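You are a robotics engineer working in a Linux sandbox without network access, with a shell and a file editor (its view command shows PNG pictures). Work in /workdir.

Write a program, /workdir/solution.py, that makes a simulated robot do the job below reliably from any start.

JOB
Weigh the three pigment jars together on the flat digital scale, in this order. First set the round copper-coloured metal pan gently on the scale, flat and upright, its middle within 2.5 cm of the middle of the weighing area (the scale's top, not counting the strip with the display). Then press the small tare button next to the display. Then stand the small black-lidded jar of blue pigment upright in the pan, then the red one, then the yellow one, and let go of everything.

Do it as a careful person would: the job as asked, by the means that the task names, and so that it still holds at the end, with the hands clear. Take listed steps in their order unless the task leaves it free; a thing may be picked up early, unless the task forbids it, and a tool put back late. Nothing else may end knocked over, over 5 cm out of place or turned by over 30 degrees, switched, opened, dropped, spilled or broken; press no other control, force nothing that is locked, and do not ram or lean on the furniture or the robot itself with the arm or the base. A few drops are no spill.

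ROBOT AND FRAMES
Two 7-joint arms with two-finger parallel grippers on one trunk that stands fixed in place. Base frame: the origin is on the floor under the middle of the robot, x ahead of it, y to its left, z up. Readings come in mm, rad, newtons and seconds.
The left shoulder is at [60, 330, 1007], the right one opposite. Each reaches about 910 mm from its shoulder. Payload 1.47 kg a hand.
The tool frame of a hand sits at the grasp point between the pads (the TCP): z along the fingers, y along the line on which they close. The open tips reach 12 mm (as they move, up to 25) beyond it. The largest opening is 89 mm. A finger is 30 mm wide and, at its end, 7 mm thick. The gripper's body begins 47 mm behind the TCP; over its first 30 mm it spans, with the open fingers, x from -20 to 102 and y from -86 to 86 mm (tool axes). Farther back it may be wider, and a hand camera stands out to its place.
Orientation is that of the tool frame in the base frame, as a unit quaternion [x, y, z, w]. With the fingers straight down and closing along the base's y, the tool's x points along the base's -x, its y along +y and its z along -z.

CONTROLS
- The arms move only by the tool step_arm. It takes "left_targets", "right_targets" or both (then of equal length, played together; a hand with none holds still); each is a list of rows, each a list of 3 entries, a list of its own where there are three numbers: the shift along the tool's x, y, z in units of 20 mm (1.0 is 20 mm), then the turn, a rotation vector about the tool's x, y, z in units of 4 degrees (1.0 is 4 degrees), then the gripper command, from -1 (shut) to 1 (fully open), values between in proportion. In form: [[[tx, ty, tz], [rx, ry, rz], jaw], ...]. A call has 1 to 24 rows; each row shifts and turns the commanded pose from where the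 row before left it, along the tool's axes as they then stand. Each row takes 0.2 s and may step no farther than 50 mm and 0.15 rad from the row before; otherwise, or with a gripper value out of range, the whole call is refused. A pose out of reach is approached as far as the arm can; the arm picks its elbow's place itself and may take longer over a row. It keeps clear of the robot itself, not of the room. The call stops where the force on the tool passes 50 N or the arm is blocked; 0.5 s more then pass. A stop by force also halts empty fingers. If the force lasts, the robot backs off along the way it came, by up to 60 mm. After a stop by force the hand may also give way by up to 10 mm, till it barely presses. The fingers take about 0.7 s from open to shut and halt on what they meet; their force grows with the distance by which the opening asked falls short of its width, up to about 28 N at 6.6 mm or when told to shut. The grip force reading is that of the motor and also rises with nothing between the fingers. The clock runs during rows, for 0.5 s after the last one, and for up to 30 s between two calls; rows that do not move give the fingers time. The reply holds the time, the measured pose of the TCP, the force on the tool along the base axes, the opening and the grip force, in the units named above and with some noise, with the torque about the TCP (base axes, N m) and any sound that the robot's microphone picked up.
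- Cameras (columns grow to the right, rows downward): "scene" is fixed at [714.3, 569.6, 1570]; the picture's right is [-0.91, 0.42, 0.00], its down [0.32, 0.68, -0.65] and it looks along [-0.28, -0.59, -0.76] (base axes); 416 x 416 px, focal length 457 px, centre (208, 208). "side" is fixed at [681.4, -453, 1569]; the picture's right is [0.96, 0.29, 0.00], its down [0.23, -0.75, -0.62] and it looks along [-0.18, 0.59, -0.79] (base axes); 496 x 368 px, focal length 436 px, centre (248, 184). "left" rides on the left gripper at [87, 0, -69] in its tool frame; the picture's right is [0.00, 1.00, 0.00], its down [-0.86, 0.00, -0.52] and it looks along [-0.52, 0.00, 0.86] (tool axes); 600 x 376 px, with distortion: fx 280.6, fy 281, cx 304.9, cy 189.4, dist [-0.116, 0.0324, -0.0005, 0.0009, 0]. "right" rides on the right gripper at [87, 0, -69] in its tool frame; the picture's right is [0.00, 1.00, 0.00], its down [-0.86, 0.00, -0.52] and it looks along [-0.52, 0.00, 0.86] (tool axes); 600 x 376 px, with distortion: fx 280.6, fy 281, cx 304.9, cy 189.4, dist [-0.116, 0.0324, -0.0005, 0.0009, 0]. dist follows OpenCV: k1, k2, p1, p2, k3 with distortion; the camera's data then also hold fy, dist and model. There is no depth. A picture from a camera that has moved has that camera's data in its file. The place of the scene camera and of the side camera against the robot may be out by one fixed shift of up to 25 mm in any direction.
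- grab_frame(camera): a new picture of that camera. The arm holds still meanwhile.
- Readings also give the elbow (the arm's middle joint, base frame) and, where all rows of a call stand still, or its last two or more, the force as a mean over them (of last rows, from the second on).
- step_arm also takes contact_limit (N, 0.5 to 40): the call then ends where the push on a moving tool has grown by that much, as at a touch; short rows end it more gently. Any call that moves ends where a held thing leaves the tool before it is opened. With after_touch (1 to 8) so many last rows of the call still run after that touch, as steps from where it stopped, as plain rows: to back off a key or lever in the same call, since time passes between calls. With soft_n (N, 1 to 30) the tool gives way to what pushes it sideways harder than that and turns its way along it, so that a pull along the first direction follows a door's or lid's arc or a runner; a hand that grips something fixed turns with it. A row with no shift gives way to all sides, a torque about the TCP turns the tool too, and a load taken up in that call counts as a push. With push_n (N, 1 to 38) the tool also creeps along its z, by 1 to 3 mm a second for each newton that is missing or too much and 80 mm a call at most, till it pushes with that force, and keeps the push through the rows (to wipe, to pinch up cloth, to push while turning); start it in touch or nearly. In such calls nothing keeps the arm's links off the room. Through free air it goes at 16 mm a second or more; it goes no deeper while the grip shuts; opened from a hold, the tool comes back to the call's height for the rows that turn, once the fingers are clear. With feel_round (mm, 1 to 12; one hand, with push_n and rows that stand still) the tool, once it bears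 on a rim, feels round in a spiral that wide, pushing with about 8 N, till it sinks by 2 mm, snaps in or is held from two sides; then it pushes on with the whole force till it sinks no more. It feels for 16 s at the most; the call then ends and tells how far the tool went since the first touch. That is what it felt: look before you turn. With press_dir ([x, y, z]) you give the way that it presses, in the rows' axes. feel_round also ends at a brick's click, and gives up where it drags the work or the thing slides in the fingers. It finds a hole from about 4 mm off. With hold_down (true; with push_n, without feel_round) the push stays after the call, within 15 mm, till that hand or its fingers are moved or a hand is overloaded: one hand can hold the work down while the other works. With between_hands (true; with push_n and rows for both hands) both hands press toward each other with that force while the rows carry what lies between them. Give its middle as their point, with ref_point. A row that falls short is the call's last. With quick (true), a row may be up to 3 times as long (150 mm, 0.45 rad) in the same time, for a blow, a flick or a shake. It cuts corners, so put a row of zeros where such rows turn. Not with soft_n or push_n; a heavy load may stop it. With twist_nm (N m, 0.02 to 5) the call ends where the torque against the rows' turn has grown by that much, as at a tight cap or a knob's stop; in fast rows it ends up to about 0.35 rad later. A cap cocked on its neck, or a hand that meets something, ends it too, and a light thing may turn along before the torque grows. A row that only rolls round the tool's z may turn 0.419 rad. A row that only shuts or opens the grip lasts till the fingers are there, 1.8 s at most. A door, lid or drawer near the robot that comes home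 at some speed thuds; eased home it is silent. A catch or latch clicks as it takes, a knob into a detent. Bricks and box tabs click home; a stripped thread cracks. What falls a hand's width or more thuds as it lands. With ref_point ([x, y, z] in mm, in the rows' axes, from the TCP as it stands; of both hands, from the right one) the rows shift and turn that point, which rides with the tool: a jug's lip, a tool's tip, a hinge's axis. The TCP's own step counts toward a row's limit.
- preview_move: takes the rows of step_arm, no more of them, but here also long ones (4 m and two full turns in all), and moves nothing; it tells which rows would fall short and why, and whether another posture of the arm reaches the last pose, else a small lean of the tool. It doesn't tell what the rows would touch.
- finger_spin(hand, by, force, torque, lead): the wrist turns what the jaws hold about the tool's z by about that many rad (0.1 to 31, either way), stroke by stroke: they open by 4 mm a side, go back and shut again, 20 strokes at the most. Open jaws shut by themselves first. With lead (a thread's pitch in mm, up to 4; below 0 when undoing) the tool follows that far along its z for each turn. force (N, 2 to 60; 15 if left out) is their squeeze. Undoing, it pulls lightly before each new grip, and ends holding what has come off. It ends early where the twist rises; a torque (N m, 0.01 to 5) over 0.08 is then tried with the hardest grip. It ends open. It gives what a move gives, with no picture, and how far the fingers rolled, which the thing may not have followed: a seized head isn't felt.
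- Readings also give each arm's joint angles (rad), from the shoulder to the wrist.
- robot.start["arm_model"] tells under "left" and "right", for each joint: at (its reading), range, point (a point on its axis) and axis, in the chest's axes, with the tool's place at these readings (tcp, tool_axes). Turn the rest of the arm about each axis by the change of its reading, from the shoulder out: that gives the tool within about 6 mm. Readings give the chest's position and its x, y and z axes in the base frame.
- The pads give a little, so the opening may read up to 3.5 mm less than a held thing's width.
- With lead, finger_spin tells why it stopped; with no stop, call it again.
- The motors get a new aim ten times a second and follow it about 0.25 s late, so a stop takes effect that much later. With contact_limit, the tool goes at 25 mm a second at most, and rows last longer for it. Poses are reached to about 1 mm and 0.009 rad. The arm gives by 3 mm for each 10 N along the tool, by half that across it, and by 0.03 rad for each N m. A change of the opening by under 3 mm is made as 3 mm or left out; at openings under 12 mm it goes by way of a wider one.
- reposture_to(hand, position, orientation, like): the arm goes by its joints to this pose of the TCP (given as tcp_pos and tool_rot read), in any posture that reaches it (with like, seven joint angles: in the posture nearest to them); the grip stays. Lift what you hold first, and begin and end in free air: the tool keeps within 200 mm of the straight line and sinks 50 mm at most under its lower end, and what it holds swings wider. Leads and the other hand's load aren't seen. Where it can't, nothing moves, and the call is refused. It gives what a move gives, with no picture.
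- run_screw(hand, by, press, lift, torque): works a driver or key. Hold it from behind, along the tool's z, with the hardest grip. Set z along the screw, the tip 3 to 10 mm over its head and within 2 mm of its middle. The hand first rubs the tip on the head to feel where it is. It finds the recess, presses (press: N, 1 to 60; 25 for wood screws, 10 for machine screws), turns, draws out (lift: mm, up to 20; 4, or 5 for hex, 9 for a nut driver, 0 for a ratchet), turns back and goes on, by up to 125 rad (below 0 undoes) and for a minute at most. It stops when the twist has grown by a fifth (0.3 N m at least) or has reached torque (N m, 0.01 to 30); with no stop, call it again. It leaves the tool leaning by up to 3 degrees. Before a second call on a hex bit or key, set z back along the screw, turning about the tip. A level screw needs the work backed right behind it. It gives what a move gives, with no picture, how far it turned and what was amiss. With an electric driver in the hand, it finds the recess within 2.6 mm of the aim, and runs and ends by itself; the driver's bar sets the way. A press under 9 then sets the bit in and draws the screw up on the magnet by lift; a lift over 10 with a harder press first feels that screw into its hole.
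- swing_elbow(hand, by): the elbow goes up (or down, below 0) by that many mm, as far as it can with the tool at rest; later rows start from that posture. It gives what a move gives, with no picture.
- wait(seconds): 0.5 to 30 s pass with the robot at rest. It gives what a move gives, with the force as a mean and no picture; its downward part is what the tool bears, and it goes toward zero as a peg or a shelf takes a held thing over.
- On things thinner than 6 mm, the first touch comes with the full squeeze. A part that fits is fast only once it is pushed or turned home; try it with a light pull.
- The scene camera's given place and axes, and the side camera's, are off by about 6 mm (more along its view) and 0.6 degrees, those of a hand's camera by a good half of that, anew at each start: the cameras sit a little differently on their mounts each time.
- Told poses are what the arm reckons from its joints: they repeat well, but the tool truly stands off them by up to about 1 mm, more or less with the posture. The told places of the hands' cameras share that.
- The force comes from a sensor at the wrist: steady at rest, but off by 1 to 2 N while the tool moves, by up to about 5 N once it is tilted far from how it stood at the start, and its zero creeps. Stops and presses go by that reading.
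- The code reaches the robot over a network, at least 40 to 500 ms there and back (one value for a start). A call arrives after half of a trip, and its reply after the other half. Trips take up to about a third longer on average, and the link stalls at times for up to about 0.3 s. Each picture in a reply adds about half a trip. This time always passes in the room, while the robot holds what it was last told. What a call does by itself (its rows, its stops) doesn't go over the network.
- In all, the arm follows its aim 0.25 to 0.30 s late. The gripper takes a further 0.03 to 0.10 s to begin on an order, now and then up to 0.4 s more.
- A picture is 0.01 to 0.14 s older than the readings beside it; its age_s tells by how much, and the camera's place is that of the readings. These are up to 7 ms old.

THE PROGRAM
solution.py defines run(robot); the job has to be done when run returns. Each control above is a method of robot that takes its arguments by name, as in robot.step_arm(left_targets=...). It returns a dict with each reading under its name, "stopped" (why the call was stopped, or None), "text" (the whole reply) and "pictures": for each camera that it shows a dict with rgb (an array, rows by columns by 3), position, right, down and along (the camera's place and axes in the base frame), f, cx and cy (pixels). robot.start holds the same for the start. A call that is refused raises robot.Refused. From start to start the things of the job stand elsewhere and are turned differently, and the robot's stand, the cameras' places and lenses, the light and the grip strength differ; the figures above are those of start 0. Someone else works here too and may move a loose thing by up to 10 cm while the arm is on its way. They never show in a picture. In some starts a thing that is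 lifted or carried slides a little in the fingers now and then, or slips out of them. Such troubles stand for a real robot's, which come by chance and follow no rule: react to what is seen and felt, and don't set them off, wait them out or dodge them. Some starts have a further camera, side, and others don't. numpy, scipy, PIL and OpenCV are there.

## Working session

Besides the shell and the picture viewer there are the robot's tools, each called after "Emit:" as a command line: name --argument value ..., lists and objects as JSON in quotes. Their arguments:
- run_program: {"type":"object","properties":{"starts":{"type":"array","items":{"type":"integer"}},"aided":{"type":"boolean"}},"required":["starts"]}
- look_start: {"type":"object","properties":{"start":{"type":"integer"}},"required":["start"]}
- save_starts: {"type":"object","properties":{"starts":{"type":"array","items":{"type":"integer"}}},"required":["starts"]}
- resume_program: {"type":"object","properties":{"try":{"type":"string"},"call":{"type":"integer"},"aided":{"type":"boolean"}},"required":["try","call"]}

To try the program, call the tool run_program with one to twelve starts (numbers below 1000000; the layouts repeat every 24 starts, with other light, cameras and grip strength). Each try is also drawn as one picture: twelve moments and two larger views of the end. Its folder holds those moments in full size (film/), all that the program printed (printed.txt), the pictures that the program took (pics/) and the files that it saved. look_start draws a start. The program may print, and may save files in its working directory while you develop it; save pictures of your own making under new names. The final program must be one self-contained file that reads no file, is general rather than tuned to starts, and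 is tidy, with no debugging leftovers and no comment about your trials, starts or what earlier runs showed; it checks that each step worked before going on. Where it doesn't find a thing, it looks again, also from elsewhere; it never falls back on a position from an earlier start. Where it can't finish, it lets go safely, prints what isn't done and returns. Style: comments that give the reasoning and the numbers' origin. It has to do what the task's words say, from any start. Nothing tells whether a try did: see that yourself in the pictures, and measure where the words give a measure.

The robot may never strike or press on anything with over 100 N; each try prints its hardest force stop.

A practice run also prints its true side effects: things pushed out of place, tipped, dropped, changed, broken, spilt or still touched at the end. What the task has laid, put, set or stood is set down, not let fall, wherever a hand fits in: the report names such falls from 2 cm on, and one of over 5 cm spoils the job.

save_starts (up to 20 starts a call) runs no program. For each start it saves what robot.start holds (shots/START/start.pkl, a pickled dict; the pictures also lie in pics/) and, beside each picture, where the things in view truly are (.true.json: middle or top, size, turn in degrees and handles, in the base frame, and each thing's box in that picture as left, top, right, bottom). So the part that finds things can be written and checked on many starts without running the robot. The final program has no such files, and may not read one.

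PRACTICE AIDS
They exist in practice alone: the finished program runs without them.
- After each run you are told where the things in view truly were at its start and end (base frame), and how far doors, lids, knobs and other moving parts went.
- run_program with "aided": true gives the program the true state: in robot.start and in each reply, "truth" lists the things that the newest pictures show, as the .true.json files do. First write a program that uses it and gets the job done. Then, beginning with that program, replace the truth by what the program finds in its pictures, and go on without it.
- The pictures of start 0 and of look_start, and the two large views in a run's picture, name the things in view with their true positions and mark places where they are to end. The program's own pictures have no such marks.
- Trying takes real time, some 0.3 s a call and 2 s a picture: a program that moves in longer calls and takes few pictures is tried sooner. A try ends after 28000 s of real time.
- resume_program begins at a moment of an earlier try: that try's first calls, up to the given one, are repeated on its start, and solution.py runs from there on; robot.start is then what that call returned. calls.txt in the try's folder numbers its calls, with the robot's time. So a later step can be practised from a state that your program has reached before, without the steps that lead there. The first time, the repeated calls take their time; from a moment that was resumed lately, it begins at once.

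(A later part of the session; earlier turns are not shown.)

View /workdir/dev/m_scene0.png

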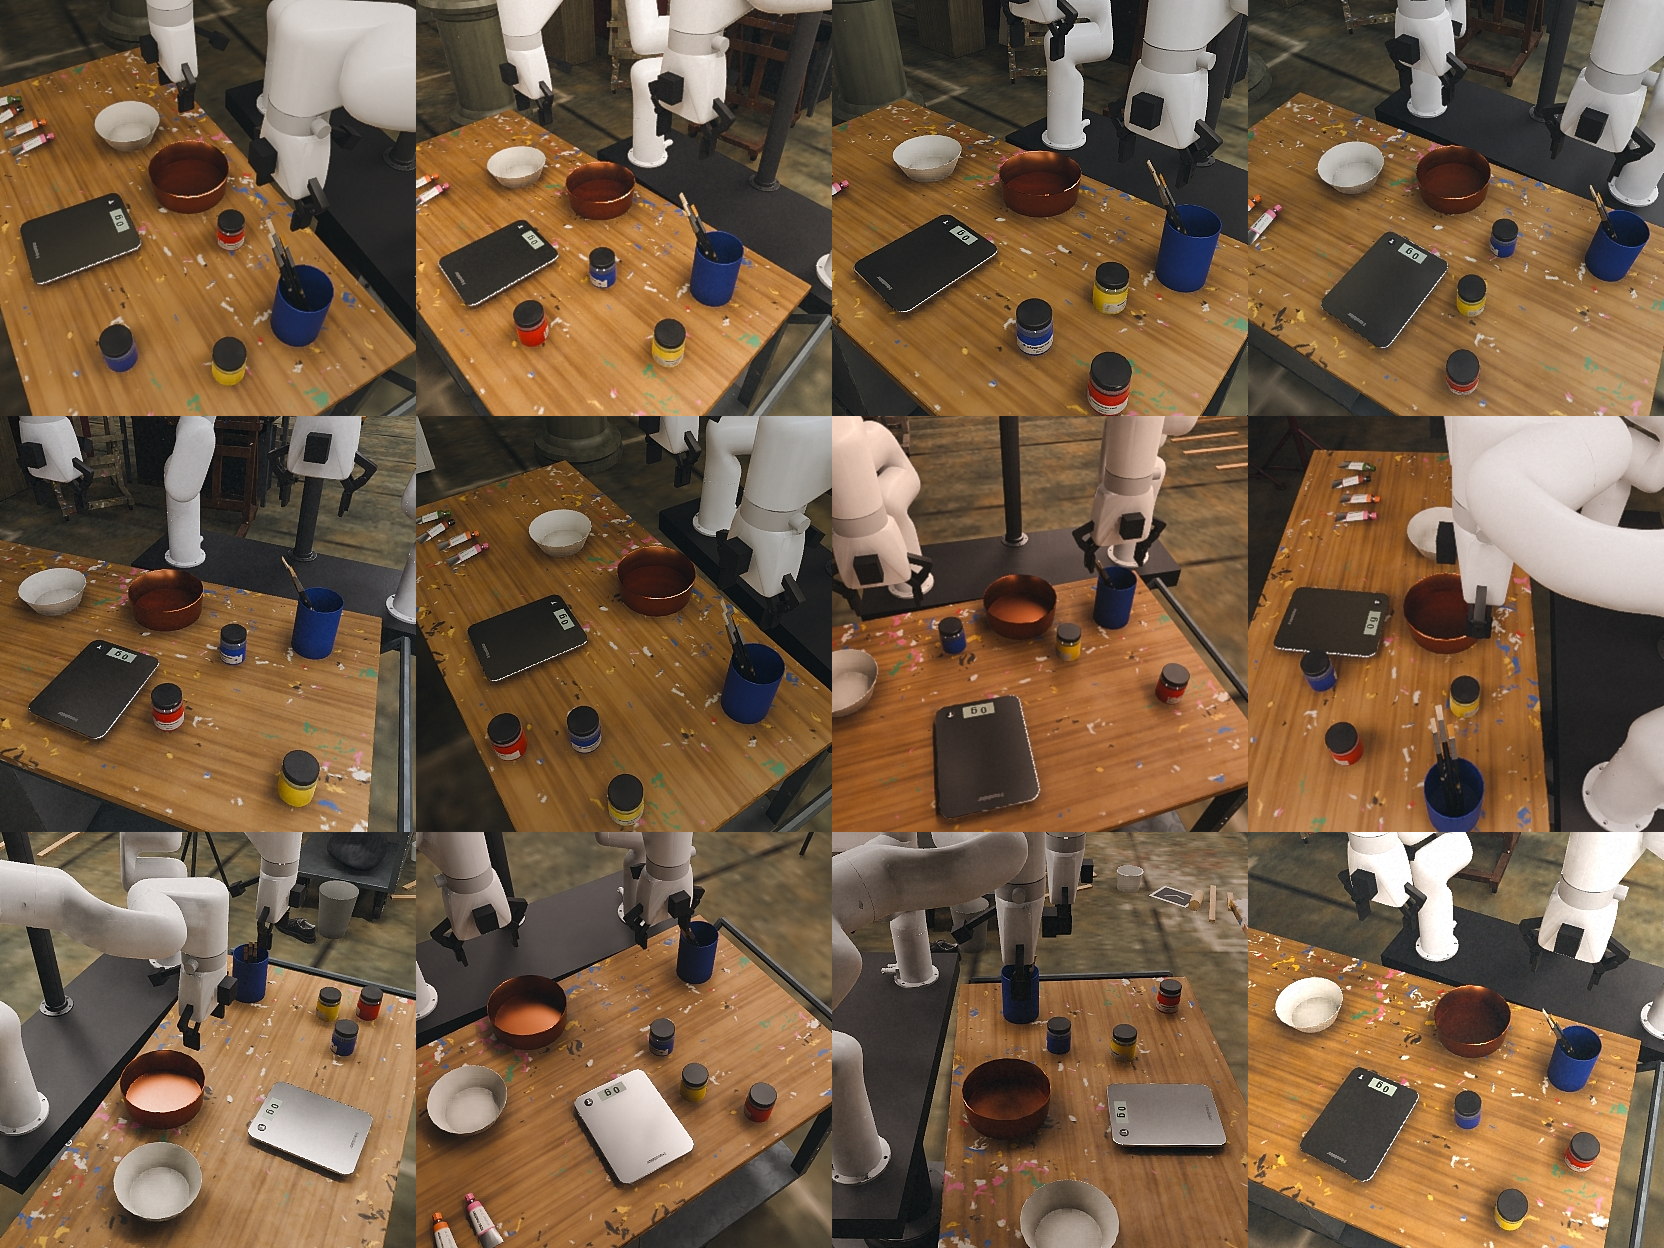

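View /workdir/dev/m_right0.png

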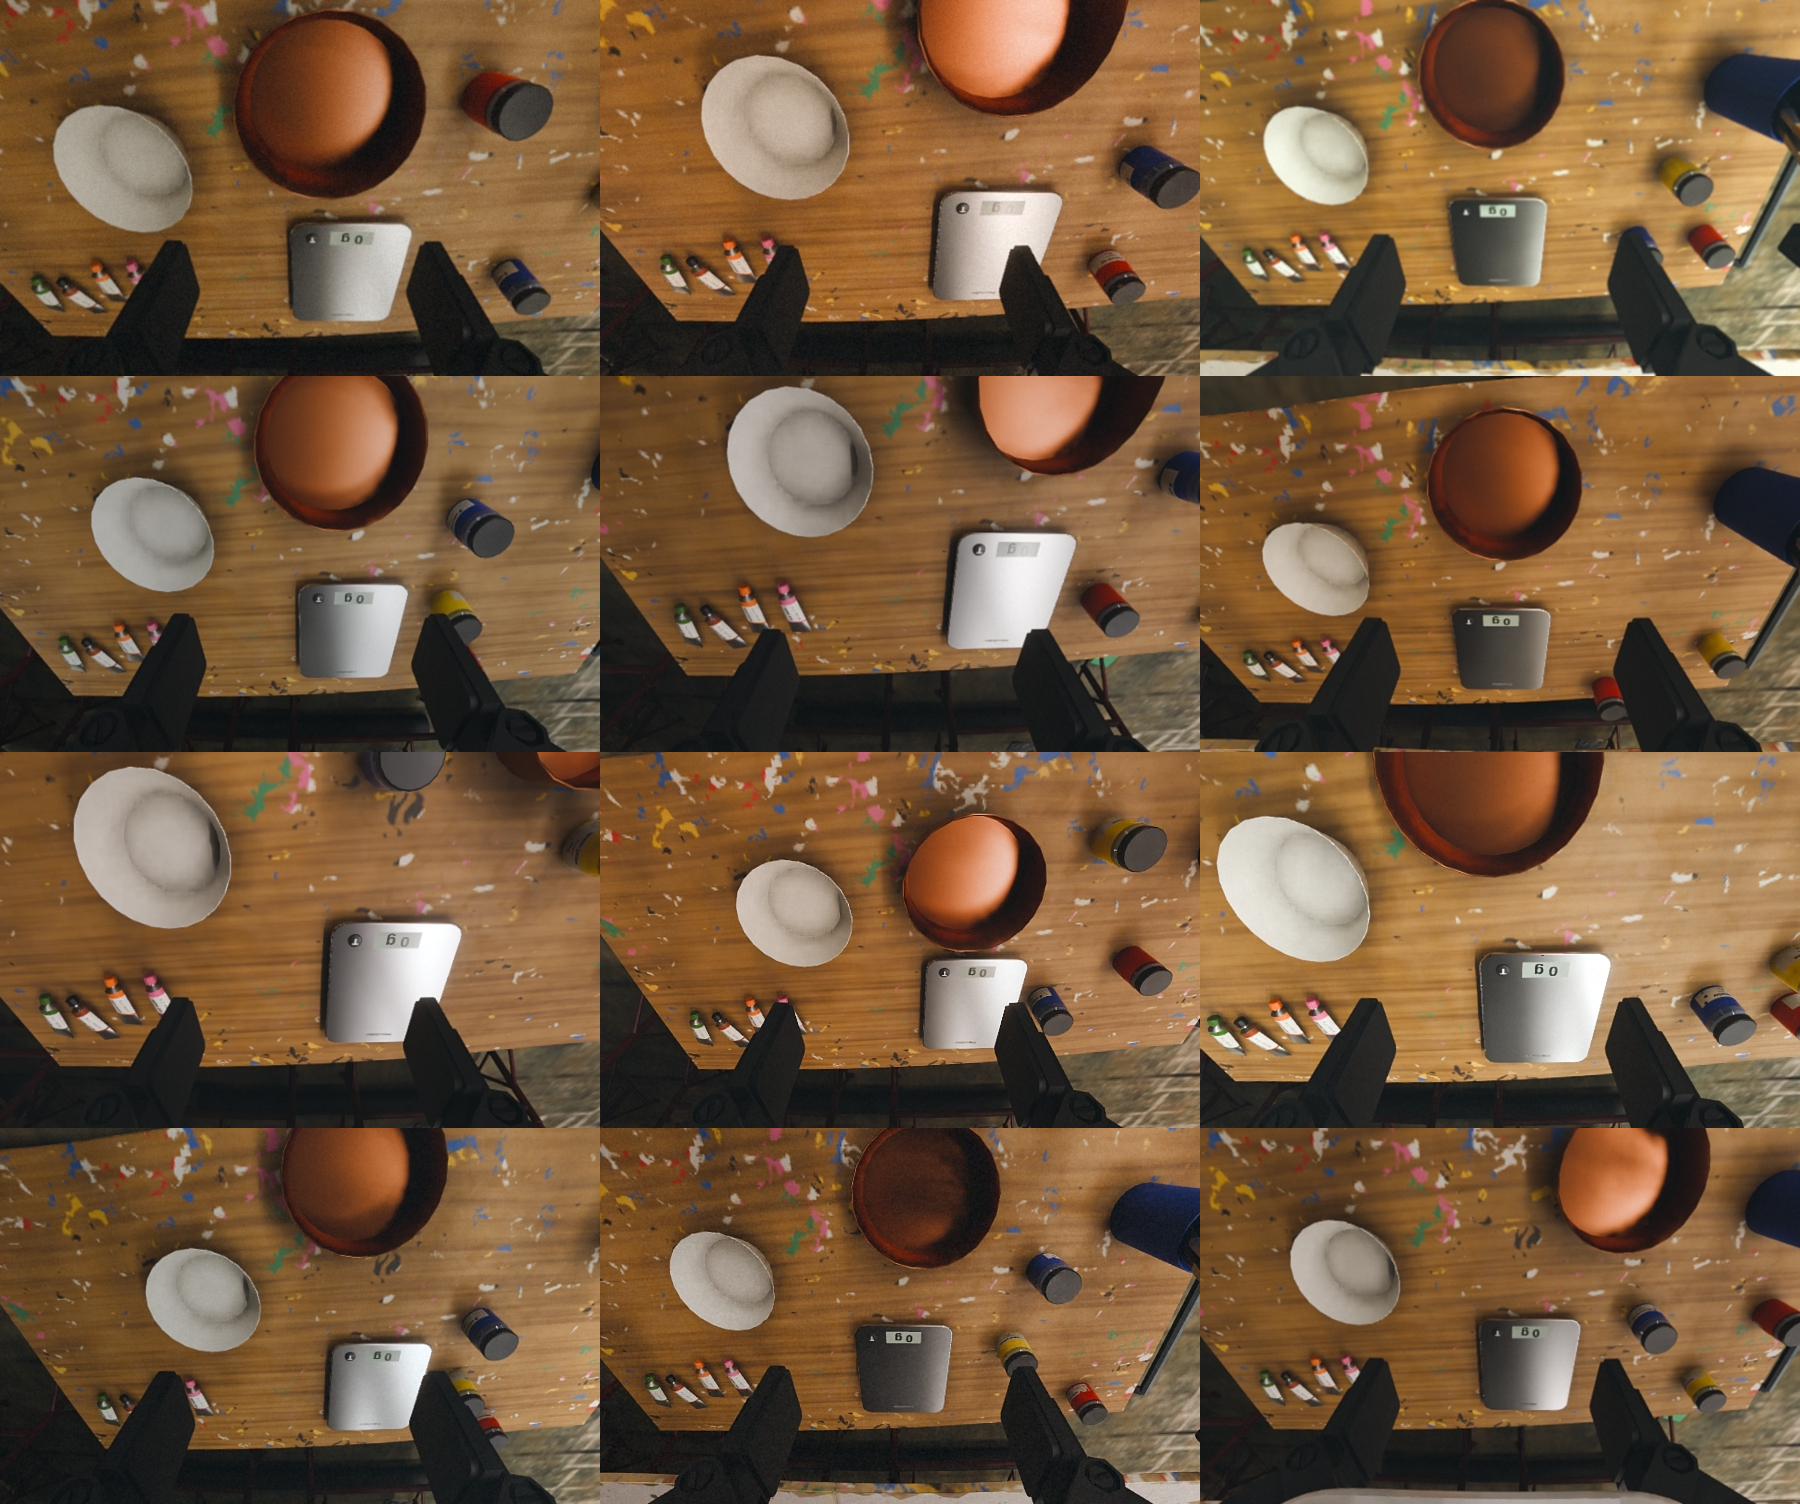

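```bash
cd /workdir; cat > dev/explib.py <<'E'
import numpy as np, pickle, time
from scipy.spatial.transform import Rotation as Rot
def ori(yaw,tilt):
    y,t=np.radians([yaw,tilt])
    return Rot.from_euler('z',y).as_matrix()@Rot.from_euler('y',-t).as_matrix()@np.diag([1.,-1,-1])
class Arm:
    def __init__(s,robot,hand,W):
        s.r=robot;s.h=hand;s.W=W;s.jaw=1.
        s.yaw=-180. if hand=='left' else 180.; s.tilt=0.
    def g(s,k): return np.array(s.W['last'][s.h+'_'+k])
    @property
    def p(s): return s.g('tcp_pos')
    @property
    def R(s): return Rot.from_quat(s.g('tool_rot')).as_matrix()
    def send(s,rows,tag='',**k):
        r=s.r.step_arm(**{s.h+'_targets':rows},**k); s.W['last']=r
        print(tag,s.h,'t',r['t'],'p',s.p,'F',s.g('contact_force'),'T',s.g('torque'),'gap',s.g('finger_gap'),s.g('grasp_force'),'elb',s.g('elbow'),'q',s.g('joint angles'),'stop',r['stopped'],list(r['pictures']))
        if r['stopped'] or 'sound' in r['text']: print(r['text'])
        return r
    def go(s,p,yaw=None,tilt=None,step=40,**k):
        yaw=s.yaw if yaw is None else yaw; tilt=s.tilt if tilt is None else tilt
        p=np.array(p,float);p0=s.p
        n=int(max(1,np.ceil(np.linalg.norm(p-p0)/step),np.ceil(np.hypot(yaw-s.yaw,tilt-s.tilt)/7.6)))
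        P=[(p0+(p-p0)*i/n,ori(s.yaw+(yaw-s.yaw)*i/n,s.tilt+(tilt-s.tilt)*i/n)) for i in range(1,n+1)]
        s.yaw,s.tilt=yaw,tilt
        for i in range(0,n,24):
            a,A=s.p,s.R;rows=[]
            for b,B in P[i:i+24]:
                rows.append([(A.T@(b-a)/20).tolist(),(np.degrees(Rot.from_matrix(A.T@B).as_rotvec())/4).tolist(),s.jaw]);a,A=b,B
            r=s.send(rows,f'go {p.round(1)} {yaw:.0f} {tilt:.0f}',**k)
            if r['stopped']:break
        return r
    def grip(s,mm,n=1):
        s.jaw=float(np.clip(mm/89*2-1,-1,1))
        return s.send([[[0,0,0],[0,0,0],s.jaw]]*n,'grip')
    def look(s,cam=None):
        r=s.r.grab_frame(camera=cam or s.h)
        s.W['n']=s.W.get('n',0)+1
        print('look',s.W['n'],cam or s.h,r.get('t'),list(r['pictures']))
        return r
E
cat dev/explib.py > solution.py; cat >> solution.py <<'E'
def run(robot):
    W={'last':robot.start}; L=Arm(robot,'left',W); R=Arm(robot,'right',W)
    T=robot.start['truth']; print(T)
    if isinstance(T,dict): T=T['things']
    get=lambda n,k='centre':[np.array(t[k]) for t in T if t['name']==n and k in t]
    pan=get('warmer pan')[0]; sc=get('kitchen scale pan','top')[0]; bt=get('kitchen scale tare button')[0]; jars=get('pigment jar')
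    L.go([*L.p[:2],1120]); R.go([*R.p[:2],1120])
    L.go([450,300,1130],0,30); r=R.go([450,-200,1130],0,30); print(r.keys()); print(r['text'])
    r=L.look(); print(r.keys()); print(r['text']); R.look(); R.look('scene')
    R.go([sc[0]-80,sc[1],960],0,30); R.look()
    R.go([pan[0]-40,pan[1],960],0,30); R.look()
    R.go([pan[0],pan[1]-88,920],0,0); R.look()
    R.grip(45)
    R.go([pan[0],pan[1]-88,828],step=20); R.look()
    R.grip(0); print(robot.wait(seconds=0.5)['text']); R.look()
    R.go(R.p+[0,0,35],step=10); R.grip(0,3); R.look(); R.look('side'); R.look('scene')
    R.go([sc[0]+5,sc[1]-88+3,R.p[2]],step=25); R.grip(0,3); r=R.look(); print(r['truth'])
    R.go(R.p+[0,0,-30],step=2,contact_limit=4); R.grip(0,3)
    R.grip(40); R.go(R.p+[0,0,70],step=20); r=R.look(); print(r['truth'])
    R.go([sc[0]-120,sc[1],960],0,30); R.look()
    R.grip(0)
    R.go([bt[0],bt[1],900],28,0); R.look()
    R.go([bt[0],bt[1],840],step=20); R.look(); R.look('side')
    R.go([bt[0],bt[1],810],step=1.5,contact_limit=4); R.grip(0,3); r=R.look('side'); print(r['truth'])
    R.go([bt[0],bt[1],900],step=20)
    R.grip(89)
    R.go([sc[0]-120,sc[1],960],0,30); R.look()
    j=jars[1]
    R.go([j[0],j[1],1040],-20,0)
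    R.go([j[0],j[1],900]); R.look()
    R.go([j[0],j[1],830],step=20); R.look()
    R.grip(0); R.grip(0,3); R.look(); R.look('scene'); R.look('side')
    R.go(R.p+[0,0,95],step=20); R.grip(0,3)
    R.go([sc[0]-40,sc[1],R.p[2]],0,0,step=25); R.grip(0,3); R.look()
    R.go([*R.p[:2],865],step=20)
    R.go(R.p+[0,0,-25],step=2,contact_limit=3); R.grip(0,3); R.look('side')
    R.grip(70); R.go(R.p+[0,0,70],step=20); R.look()
    R.go([sc[0]-120,sc[1],960],0,30); R.look()
    j=jars[0]
    L.go([j[0]-100,j[1],900],0,60); L.look()
E
```

```text
(no output)
```

Emit:
run_program --starts '[0]' --aided true

```text
start 0: the program ran to its end; ended at 114 s after 75 calls; force stops 0; side effects: brush is still touched; brush is still touched; picture: runs/003_start0/film.png
truly, at the start (base frame, mm): warmer pan middle [433.0, -115.0, 810.0], turned 95.0 degrees; kitchen scale pan top [718.0, -72.0, 798.0], turned -90.0 degrees; kitchen scale tare button middle [614.0, -127.0, 799.0], slid to -0.0 (shut 0.0, open 2.0); pigment jar middle [704.0, 207.0, 816.0], turned 12.0 degrees; warmer pan top [433.0, -115.0, 786.0], turned 95.0 degrees; pigment jar middle [421.0, 66.0, 816.0], turned 177.0 degrees; pigment jar middle [548.0, 306.0, 816.0], turned -26.0 degrees; flat brush middle [409.0, 258.0, 892.0], turned -69.0 degrees; round brush middle [417.0, 267.0, 887.0], turned -68.0 degrees; flat brush middle [396.0, 263.0, 878.0], turned -71.0 degrees; brush tin middle [400.0, 283.0, 842.0], turned 90.0 degrees; mixing bowl middle [500.0, -342.0, 806.0], turned 90.0 degrees; kitchen scale middle [700.0, -72.0, 789.0], turned -90.0 degrees
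truly, at the end (base frame, mm): warmer pan middle [720.0, -74.0, 828.0], turned 98.0 degrees; kitchen scale pan top [718.0, -72.0, 798.0], turned -90.0 degrees; kitchen scale tare button middle [614.0, -127.0, 799.0], slid to -0.0 (shut 0.0, open 2.0); pigment jar middle [704.0, 207.0, 816.0], turned 12.0 degrees; warmer pan top [720.0, -74.0, 804.0], turned 98.0 degrees; pigment jar middle [678.0, -72.0, 840.0], turned -164.0 degrees; pigment jar middle [548.0, 306.0, 816.0], turned -26.0 degrees; kitchen scale middle [700.0, -72.0, 789.0], turned -90.0 degrees; round brush middle [432.0, 257.0, 887.0], turned -61.0 degrees; flat brush middle [422.0, 247.0, 894.0], turned -65.0 degrees; flat brush middle [407.0, 255.0, 884.0], turned -66.0 degrees; brush tin middle [409.0, 277.0, 849.0], turned 90.0 degrees; mixing bowl middle [500.0, -342.0, 806.0], turned 90.0 degrees; paint taboret middle [577.0, -104.0, 432.0], turned -86.0 degrees; paint tube middle [731.0, -412.0, 792.0], turned -177.0 degrees
truly, parts that move: kitchen scale tare button slides from 0 (shut) to 2 (open) mm: -0 at the start, -0 to 0.9 on the way, -0 at the end
0.  1162.9] q [ 0.682  0.859 -0.482  1.148  0.38   1.215  0.222] stop None []
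go [678.5 -71.1 840.8] 0 0 right t 102.0 p [678.4 -71.2 854.3] F [ 0.1  0.6 -1.3] T [-0.07  0.01  0.  ] gap 54.4 28.2 elb [ 274.1 -189.1 1158.1] q [ 0.674  0.878 -0.469  1.145  0.384  1.208  0.209] stop stopped in row 9 (right hand): the force on the tool changed by as much as was asked; the commanded pose now lies on the row's line, as far along as the tool got []
t: 102.0
left_tcp_pos: [450.3, 300.3, 1130.3]
left_tool_rot: [0.967, -0.002, 0.255, 0.001]
left_contact_force: [0.0, -0.5, 0.1]
left_torque: [0.06, 0.01, 0.03]
left_finger_gap: 88.8
left_grasp_force: 0.1
left_joint angles: [0.401, -0.705, -0.213, 2.356, -0.281, 0.983, 0.295]
left_elbow: [-73.9, 398.9, 1263.3]
right_tcp_pos: [678.4, -71.2, 854.3]
right_tool_rot: [1.0, 0.003, -0.003, 0.0]
right_contact_force: [0.1, 0.6, -1.3]
right_torque: [-0.07, 0.01, 0.0]
right_finger_gap: 54.4
right_grasp_force: 28.2
right_joint angles: [0.674, 0.878, -0.469, 1.145, 0.384, 1.208, 0.209]
right_elbow: [274.1, -189.1, 1158.1]
right joints allow a turn about the tool's z of: [2.967, -3.491]
chest position: [-0.2, 0.1, 1007.0]
chest axes: [[1.0, 0.0, 0.0], [0.0, 1.0, 0.0], [0.0, 0.0, 1.0]]
stopped in row 9 (right hand): the force on the tool changed by as much as was asked; the commanded pose now lies on the row's line, as far along as the tool got
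grip right t 103.6 p [678.7 -71.2 854.6] F [ 0.2  0.5 -1.8] T [-0.08  0.01  0.01] gap 54.4 27.5 elb [ 274.1 -189.1 1158.1] q [ 0.674  0.878 -0.469  1.145  0.384  1.208  0.209] stop None []
look 26 side None ['side']
grip right t 105.3 p [678.7 -71.2 854.8] F [ 0.2  0.4 -0.1] T [-0.08  0.03  0.  ] gap 70.0 0.0 elb [ 274.1 -189.1 1158.1] q [ 0.674  0.878 -0.469  1.143  0.384  1.208  0.209] stop None []
go [678.7 -71.2 924.8] 0 0 right t 107.2 p [677.9 -71.1 924.5] F [0.1 0.2 0.1] T [-0.05  0.    0.01] gap 70.0 0.0 elb [ 270.1 -197.8 1171.9] q [ 0.656  0.824 -0.476  1.03   0.347  1.358  0.248] stop None []
look 27 right None ['right']
go [598. -72. 960.] 0 30 right t 109.4 p [597.5 -72.1 959.7] F [ 0.2  0.3 -0.2] T [-0.05  0.01 -0.02] gap 70.0 0.0 elb [ 127.2 -246.1 1285. ] q [ 1.258  0.222 -0.796  2.059 -0.199  0.466  0.672] stop None []
look 28 right None ['right']
go [604. 207. 900.] 0 60 left t 113.0 p [614.4 196.2 930.5] F [  6.4 -10.3  35.5] T [0.43 5.49 1.52] gap 88.8 0.0 elb [ 125.1  125.  1213. ] q [-1.632 -0.773  1.677  2.452 -0.599 -0.607  1.25 ] stop None []
look 29 left None ['left']
```

```bash
cd /workdir/runs/003_start0; ls . pics film | head -40; grep -E "^(go|grip|dict_keys)" printed.txt | sed -E 's/ +/ /g; s/elb.*stop/stop/; s/stop None \[\]//' | cut -c1-170; head -c 600 printed.txt; head -5 calls.txt | cut -c1-200
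```

```text
.:
calls.txt
film
film.png
pics
printed.txt
solution.py

film:
00_0s.png
01_15s.png
02_24s.png
03_35s.png
04_40s.png
05_52s.png
06_63s.png
07_75s.png
08_87s.png
09_96s.png
10_108s.png
11_114s.png

pics:
000_left.json
000_left.png
000_right.json
000_right.png
000_scene.json
000_scene.png
000_side.json
000_side.png
009_left.json
009_left.png
010_right.json
010_right.png
011_scene.json
011_scene.png
013_right.json
013_right.png
016_right.json
go [ 414.8 204.8 1120. ] -180 0 left t 1.2 p [ 414.1 204.7 1120. ] F [-0.4 0.1 0.1] T [-0.01 -0.06 0. ] gap 88.8 0.1 
go [ 441.5 -138.6 1120. ] 180 0 right t 2.7 p [ 441.3 -139.1 1120.9] F [ 0. 0.3 -0.1] T [-0.05 -0.01 -0.01] gap 88.8 0.1 
go [ 450. 300. 1130.] 0 30 left t 8.4 p [ 449.6 295.4 1129.8] F [ 0. -0.2 0. ] T [ 0.02 -0.01 0.02] gap 88.8 0.1 
go [ 450. 300. 1130.] 0 30 left t 9.7 p [ 450.2 300.9 1130. ] F [ 0.2 0.2 -0.2] T [-0.01 0. 0. ] gap 88.8 0.1 
go [ 450. -200. 1130.] 0 30 right t 15.5 p [ 449.7 -196.9 1129.3] F [0.3 0. 0. ] T [-0.01 0.03 0. ] gap 88.8 0.1 
go [ 450. -200. 1130.] 0 30 right t 16.6 p [ 449.5 -200.4 1130.1] F [ 0.2 0.2 -0.1] T [-0.03 0.02 0. ] gap 88.8 0.0 
dict_keys(['stopped', 'text', 't', 'left_tcp_pos', 'left_tool_rot', 'left_contact_force', 'left_torque', 'left_finger_gap', 'left_grasp_force', 'left_joint angles', 'left
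dict_keys(['stopped', 'text', 'taken', 'truth', 'pictures'])
go [638. -72. 960.] 0 30 right t 21.3 p [638.2 -72.2 959.7] F [ 0.1 0.3 -0.3] T [-0.06 -0.02 -0.03] gap 88.8 0.0 
go [ 393. -115. 960.] 0 30 right t 24.2 p [ 392.4 -114.6 959.3] F [ 0.2 -0.1 -0.4] T [0.01 0.01 0.01] gap 88.8 0.0 
go [ 433. -203. 920.] 0 0 right t 27.3 p [ 433.1 -202.3 919.7] F [0.1 0. 0.1] T [-0.02 0.02 -0.01] gap 88.8 0.0 
grip right t 29.4 p [ 433.1 -202.3 919.7] F [0.2 0. 0.1] T [-0.01 0.04 -0.01] gap 44.9 0.1 
go [ 433. -203. 828.] 0 0 right t 31.3 p [ 432.4 -202.8 828.1] F [ 0. 0.3 -0.1] T [-0.04 -0.02 -0.01] gap 44.9 0.0 
grip right t 33.3 p [ 433. -202.7 829.2] F [2.5 2.4 0.1] T [ 0.81 0.06 -0.43] gap 7.6 27.7 
go [ 433. -202.7 864.2] 0 0 right t 37.4 p [ 433.2 -202.7 863.1] F [-0.1 0.3 -8.9] T [-0.78 -0.06 -0.01] gap 6.5 27.8 
grip right t 38.8 p [ 432.7 -202.9 863.3] F [ 0. 0.3 -9. ] T [-0.76 -0.04 -0.01] gap 6.5 28.0 
go [ 723. -157. 863.3] 0 0 right t 43.8 p [ 722.5 -157.4 862. ] F [ 0.1 0.5 -7.6] T [-0.51 0.04 0.03] gap 6.0 27.4 
grip right t 46.1 p [ 722.8 -157.3 862.9] F [ 0. -0.2 -7.5] T [-0.59 0.02 0.02] gap 6.0 27.8 
go [ 722.8 -157.3 832.9] 0 0 right t 48.8 p [ 722.8 -156.1 856.4] F [ 0.4 0.6 -4.8] T [-0.05 0.02 -0.08] gap 6.0 27.7 stopped in row 7 (right hand): the force on the tool
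grip right t 50.3 p [ 722.9 -156.9 856.9] F [ 0.4 1.5 -4.4] T [ 0.06 0.04 -0.08] gap 6.0 27.9 
grip right t 51.8 p [ 723.3 -156.6 856.5] F [0.1 0.2 0. ] T [-0.04 0.02 -0.02] gap 40.0 0.0 
go [ 723.3 -156.6 926.5] 0 0 right t 53.5 p [ 722.7 -156.4 924.8] F [ 0.2 0.4 -0.6] T [-0.08 0.02 -0.02] gap 40.0 0.1 
go [598. -72. 960.] 0 30 right t 56.0 p [597.4 -71.3 961.8] F [ 0.1 0.5 -0.3] T [-0.07 0. -0.02] gap 40.0 0.0 
grip right t 58.0 p [597.9 -71.6 961.1] F [ 0.4 0.3 -0.4] T [-0.05 0.02 -0.03] gap 0.0 22.8 
go [ 614. -127. 900.] 28 0 right t 60.9 p [ 614.1 -127.9 898.8] F [0.1 0.6 0.2] T [-0.1 0.01 0. ] gap 0.0 22.9 
go [ 614. -127. 840.] 28 0 right t 63.0 p [ 614.1 -126.9 840.9] F [0.3 0.4 0. ] T [-0.08 0.02 -0.01] gap 0.0 22.8 
go [ 614. -127. 810.] 28 0 right t 67.8 p [ 615. -126.2 824. ] F [-0.6 -0.1 2.6] T [-0.04 0.02 0. ] gap 0.0 21.8 stopped in row 15 (right hand): the force on the tool cha
grip right t 69.3 p [ 615. -126.2 824. ] F [-0.8 -0.2 2.6] T [-0.04 0.04 0. ] gap 0.0 22.0 
go [ 614. -127. 900.] 28 0 right t 71.5 p [ 613.9 -127.4 899.9] F [ 0. 0.3 -0.2] T [-0.05 -0.01 -0.01] gap 0.0 22.3 
grip right t 73.2 p [ 614. -127.4 899.4] F [-0.1 0.4 -0.3] T [-0.08 -0.02 -0.02] gap 88.8 0.0 
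go [598. -72. 960.] 0 30 right t 75.3 p [597.4 -73.1 959.3] F [ 0.6 0.2 -0.4] T [-0.04 0.03 -0.02] gap 88.8 0.0 
go [ 421. 66. 1040.] -20 0 right t 78.1 p [ 420.2 66.4 1039.4] F [0.1 0.7 0.1] T [-0.1 0.01 -0.01] gap 88.8 0.0 
go [421. 66. 900.] -20 0 right t 80.6 p [420.1 66.3 900.7] F [ 0.2 0.5 -0.1] T [-0.08 0.02 -0.01] gap 88.8 0.0 
go [421. 66. 830.] -20 0 right t 82.8 p [421.1 66.5 830. ] F [0.2 0.6 0.1] T [-0.1 0.02 -0.01] gap 88.8 0.1 
grip right t 85.3 p [421. 66.5 830.4] F [ 0. 0.4 -0.1] T [-0.05 -0.08 -0.01] gap 54.4 27.8 
grip right t 86.9 p [421.1 66.5 830.4] F [-0.3 0.2 0.7] T [-0.14 0.01 -0.02] gap 54.4 27.6 
go [421.1 66.5 925.4] -20 0 right t 91.1 p [421.5 65.6 924.1] F [ 0.2 0.4 -1.9] T [-0.08 0.02 0.01] gap 54.4 28.2 
grip right t 92.6 p [421.6 65.8 924.2] F [ 0.1 0.3 -2. ] T [-0.06 0.02 0.01] gap 54.4 28.0 
go [678. -72. 924.2] 0 0 right t 96.0 p [678.2 -71.4 924.3] F [ 0. 0.6 -1.2] T [-0.09 -0.03 -0.01] gap 54.4 27.7 
grip right t 97.5 p [678.4 -71.6 924.4] F [ 0.2 0.6 -1.6] T [-0.1 0.02 0. ] gap 54.4 27.5 
go [678.4 -71.6 865. ] 0 0 right t 99.4 p [678.5 -71.1 865.8] F [-0.3 0.7 -1.5] T [-0.11 -0.05 0. ] gap 54.4 27.6 
go [678.5 -71.1 840.8] 0 0 right t 102.0 p [678.4 -71.2 854.3] F [ 0.1 0.6 -1.3] T [-0.07 0.01 0. ] gap 54.4 28.2 stopped in row 9 (right hand): the force on the tool cha
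grip right t 103.6 p [678.7 -71.2 854.6] F [ 0.2 0.5 -1.8] T [-0.08 0.01 0.01] gap 54.4 27.5 
grip right t 105.3 p [678.7 -71.2 854.8] F [ 0.2 0.4 -0.1] T [-0.08 0.03 0. ] gap 70.0 0.0 
go [678.7 -71.2 924.8] 0 0 right t 107.2 p [677.9 -71.1 924.5] F [0.1 0.2 0.1] T [-0.05 0. 0.01] gap 70.0 0.0 
go [598. -72. 960.] 0 30 right t 109.4 p [597.5 -72.1 959.7] F [ 0.2 0.3 -0.2] T [-0.05 0.01 -0.02] gap 70.0 0.0 
go [604. 207. 900.] 0 60 left t 113.0 p [614.4 196.2 930.5] F [ 6.4 -10.3 35.5] T [0.43 5.49 1.52] gap 88.8 0.0 
[{'name': 'warmer pan', 'centre': [433.0, -115.0, 810.0], 'size': [180.0, 180.0, 60.0], 'yaw': 95.0, 'tilt': 0, 'foot_top_z': [780.0, 840.0]}, {'name': 'kitchen scale pan', 'top': [718.0, -72.0, 798.0], 'size': [146.0, 140.0], 'yaw': -90.0}, {'name': 'kitchen scale tare button', 'centre': [614.0, -127.0, 799.0], 'handles': [[614.0, -127.0, 800.0]], 'moves': 'slides', 'axis': [0.0, 0.0, -1.0], 'now': -0.0, 'shut_open': [0.0, 2.0]}, {'name': 'pigment jar', 'centre': [704.0, 207.0, 816.0], 'size': [56.0, 56.0, 72.0], 'yaw': 12.0, 'tilt': 0, 'foot_top_z': [780.0, 852.0]}, {'name': 'warmer pan', 't1 1.2 s step_arm
2 2.7 s step_arm
3 8.4 s step_arm
4 9.7 s step_arm
5 15.5 s step_arm
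```

View /workdir/runs/003_start0/film.png

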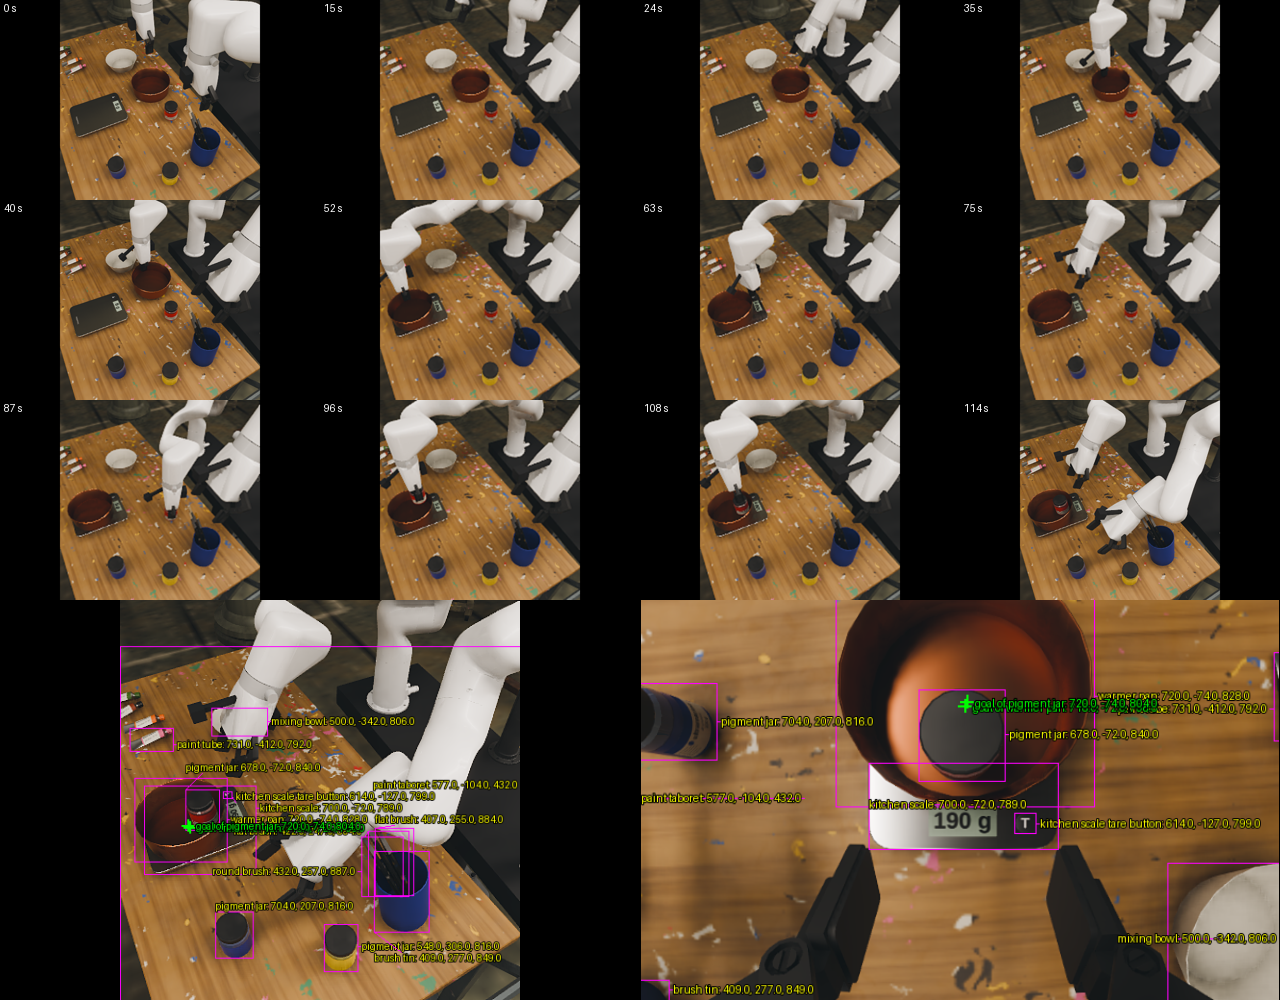

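```bash
cd /workdir; cat > dev/mont.py <<'E'
import sys,cv2,numpy as np,os
def mont(files,out,n=3,W=600,H=376):
    ims=[]
    for f in files:
        im=cv2.imread(f) if isinstance(f,str) else f
        k=min(W/im.shape[1],H/im.shape[0]); im=cv2.resize(im,None,fx=k,fy=k,interpolation=cv2.INTER_AREA if k<1 else cv2.INTER_CUBIC)[:H,:W]
        c=np.zeros((H,W,3),np.uint8); c[:im.shape[0],:im.shape[1]]=im
        if isinstance(f,str): cv2.putText(c,os.path.basename(f)[:-4],(4,14),0,0.5,(0,255,0),1)
        ims.append(c)
    while len(ims)%n: ims.append(np.zeros((H,W,3),np.uint8))
    cv2.imwrite(out,np.vstack([np.hstack(ims[i:i+n]) for i in range(0,len(ims),n)]))
if __name__=='__main__':
    n=int(sys.argv[2]);W=int(sys.argv[3]); mont(sys.argv[4:],sys.argv[1],n,W,int(W*376/600))
E
cd runs/003_start0/pics; ls *.png | tr '\n' ' '; python3 /workdir/dev/mont.py /workdir/dev/a.png 3 600 $(ls *.png | sed -n '5,6p;8,10p;13,14p;17,18p;20,21p'); python3 /workdir/dev/mont.py /workdir/dev/b.png 3 600 $(ls *.png | sed -n '23,24p;26,28p;30p')
```

```text
000_left.png 000_right.png 000_scene.png 000_side.png 009_left.png 010_right.png 011_scene.png 013_right.png 016_right.png 018_right.png 022_right.png 026_right.png 029_right.png 030_side.png 032_scene.png 036_right.png 042_right.png 044_right.png 048_right.png 050_right.png 052_side.png 056_side.png 061_right.png 065_right.png 067_right.png 071_right.png 072_scene.png 073_side.png 079_right.png 084_side.png 087_right.png 090_right.png 092_left.png 
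```

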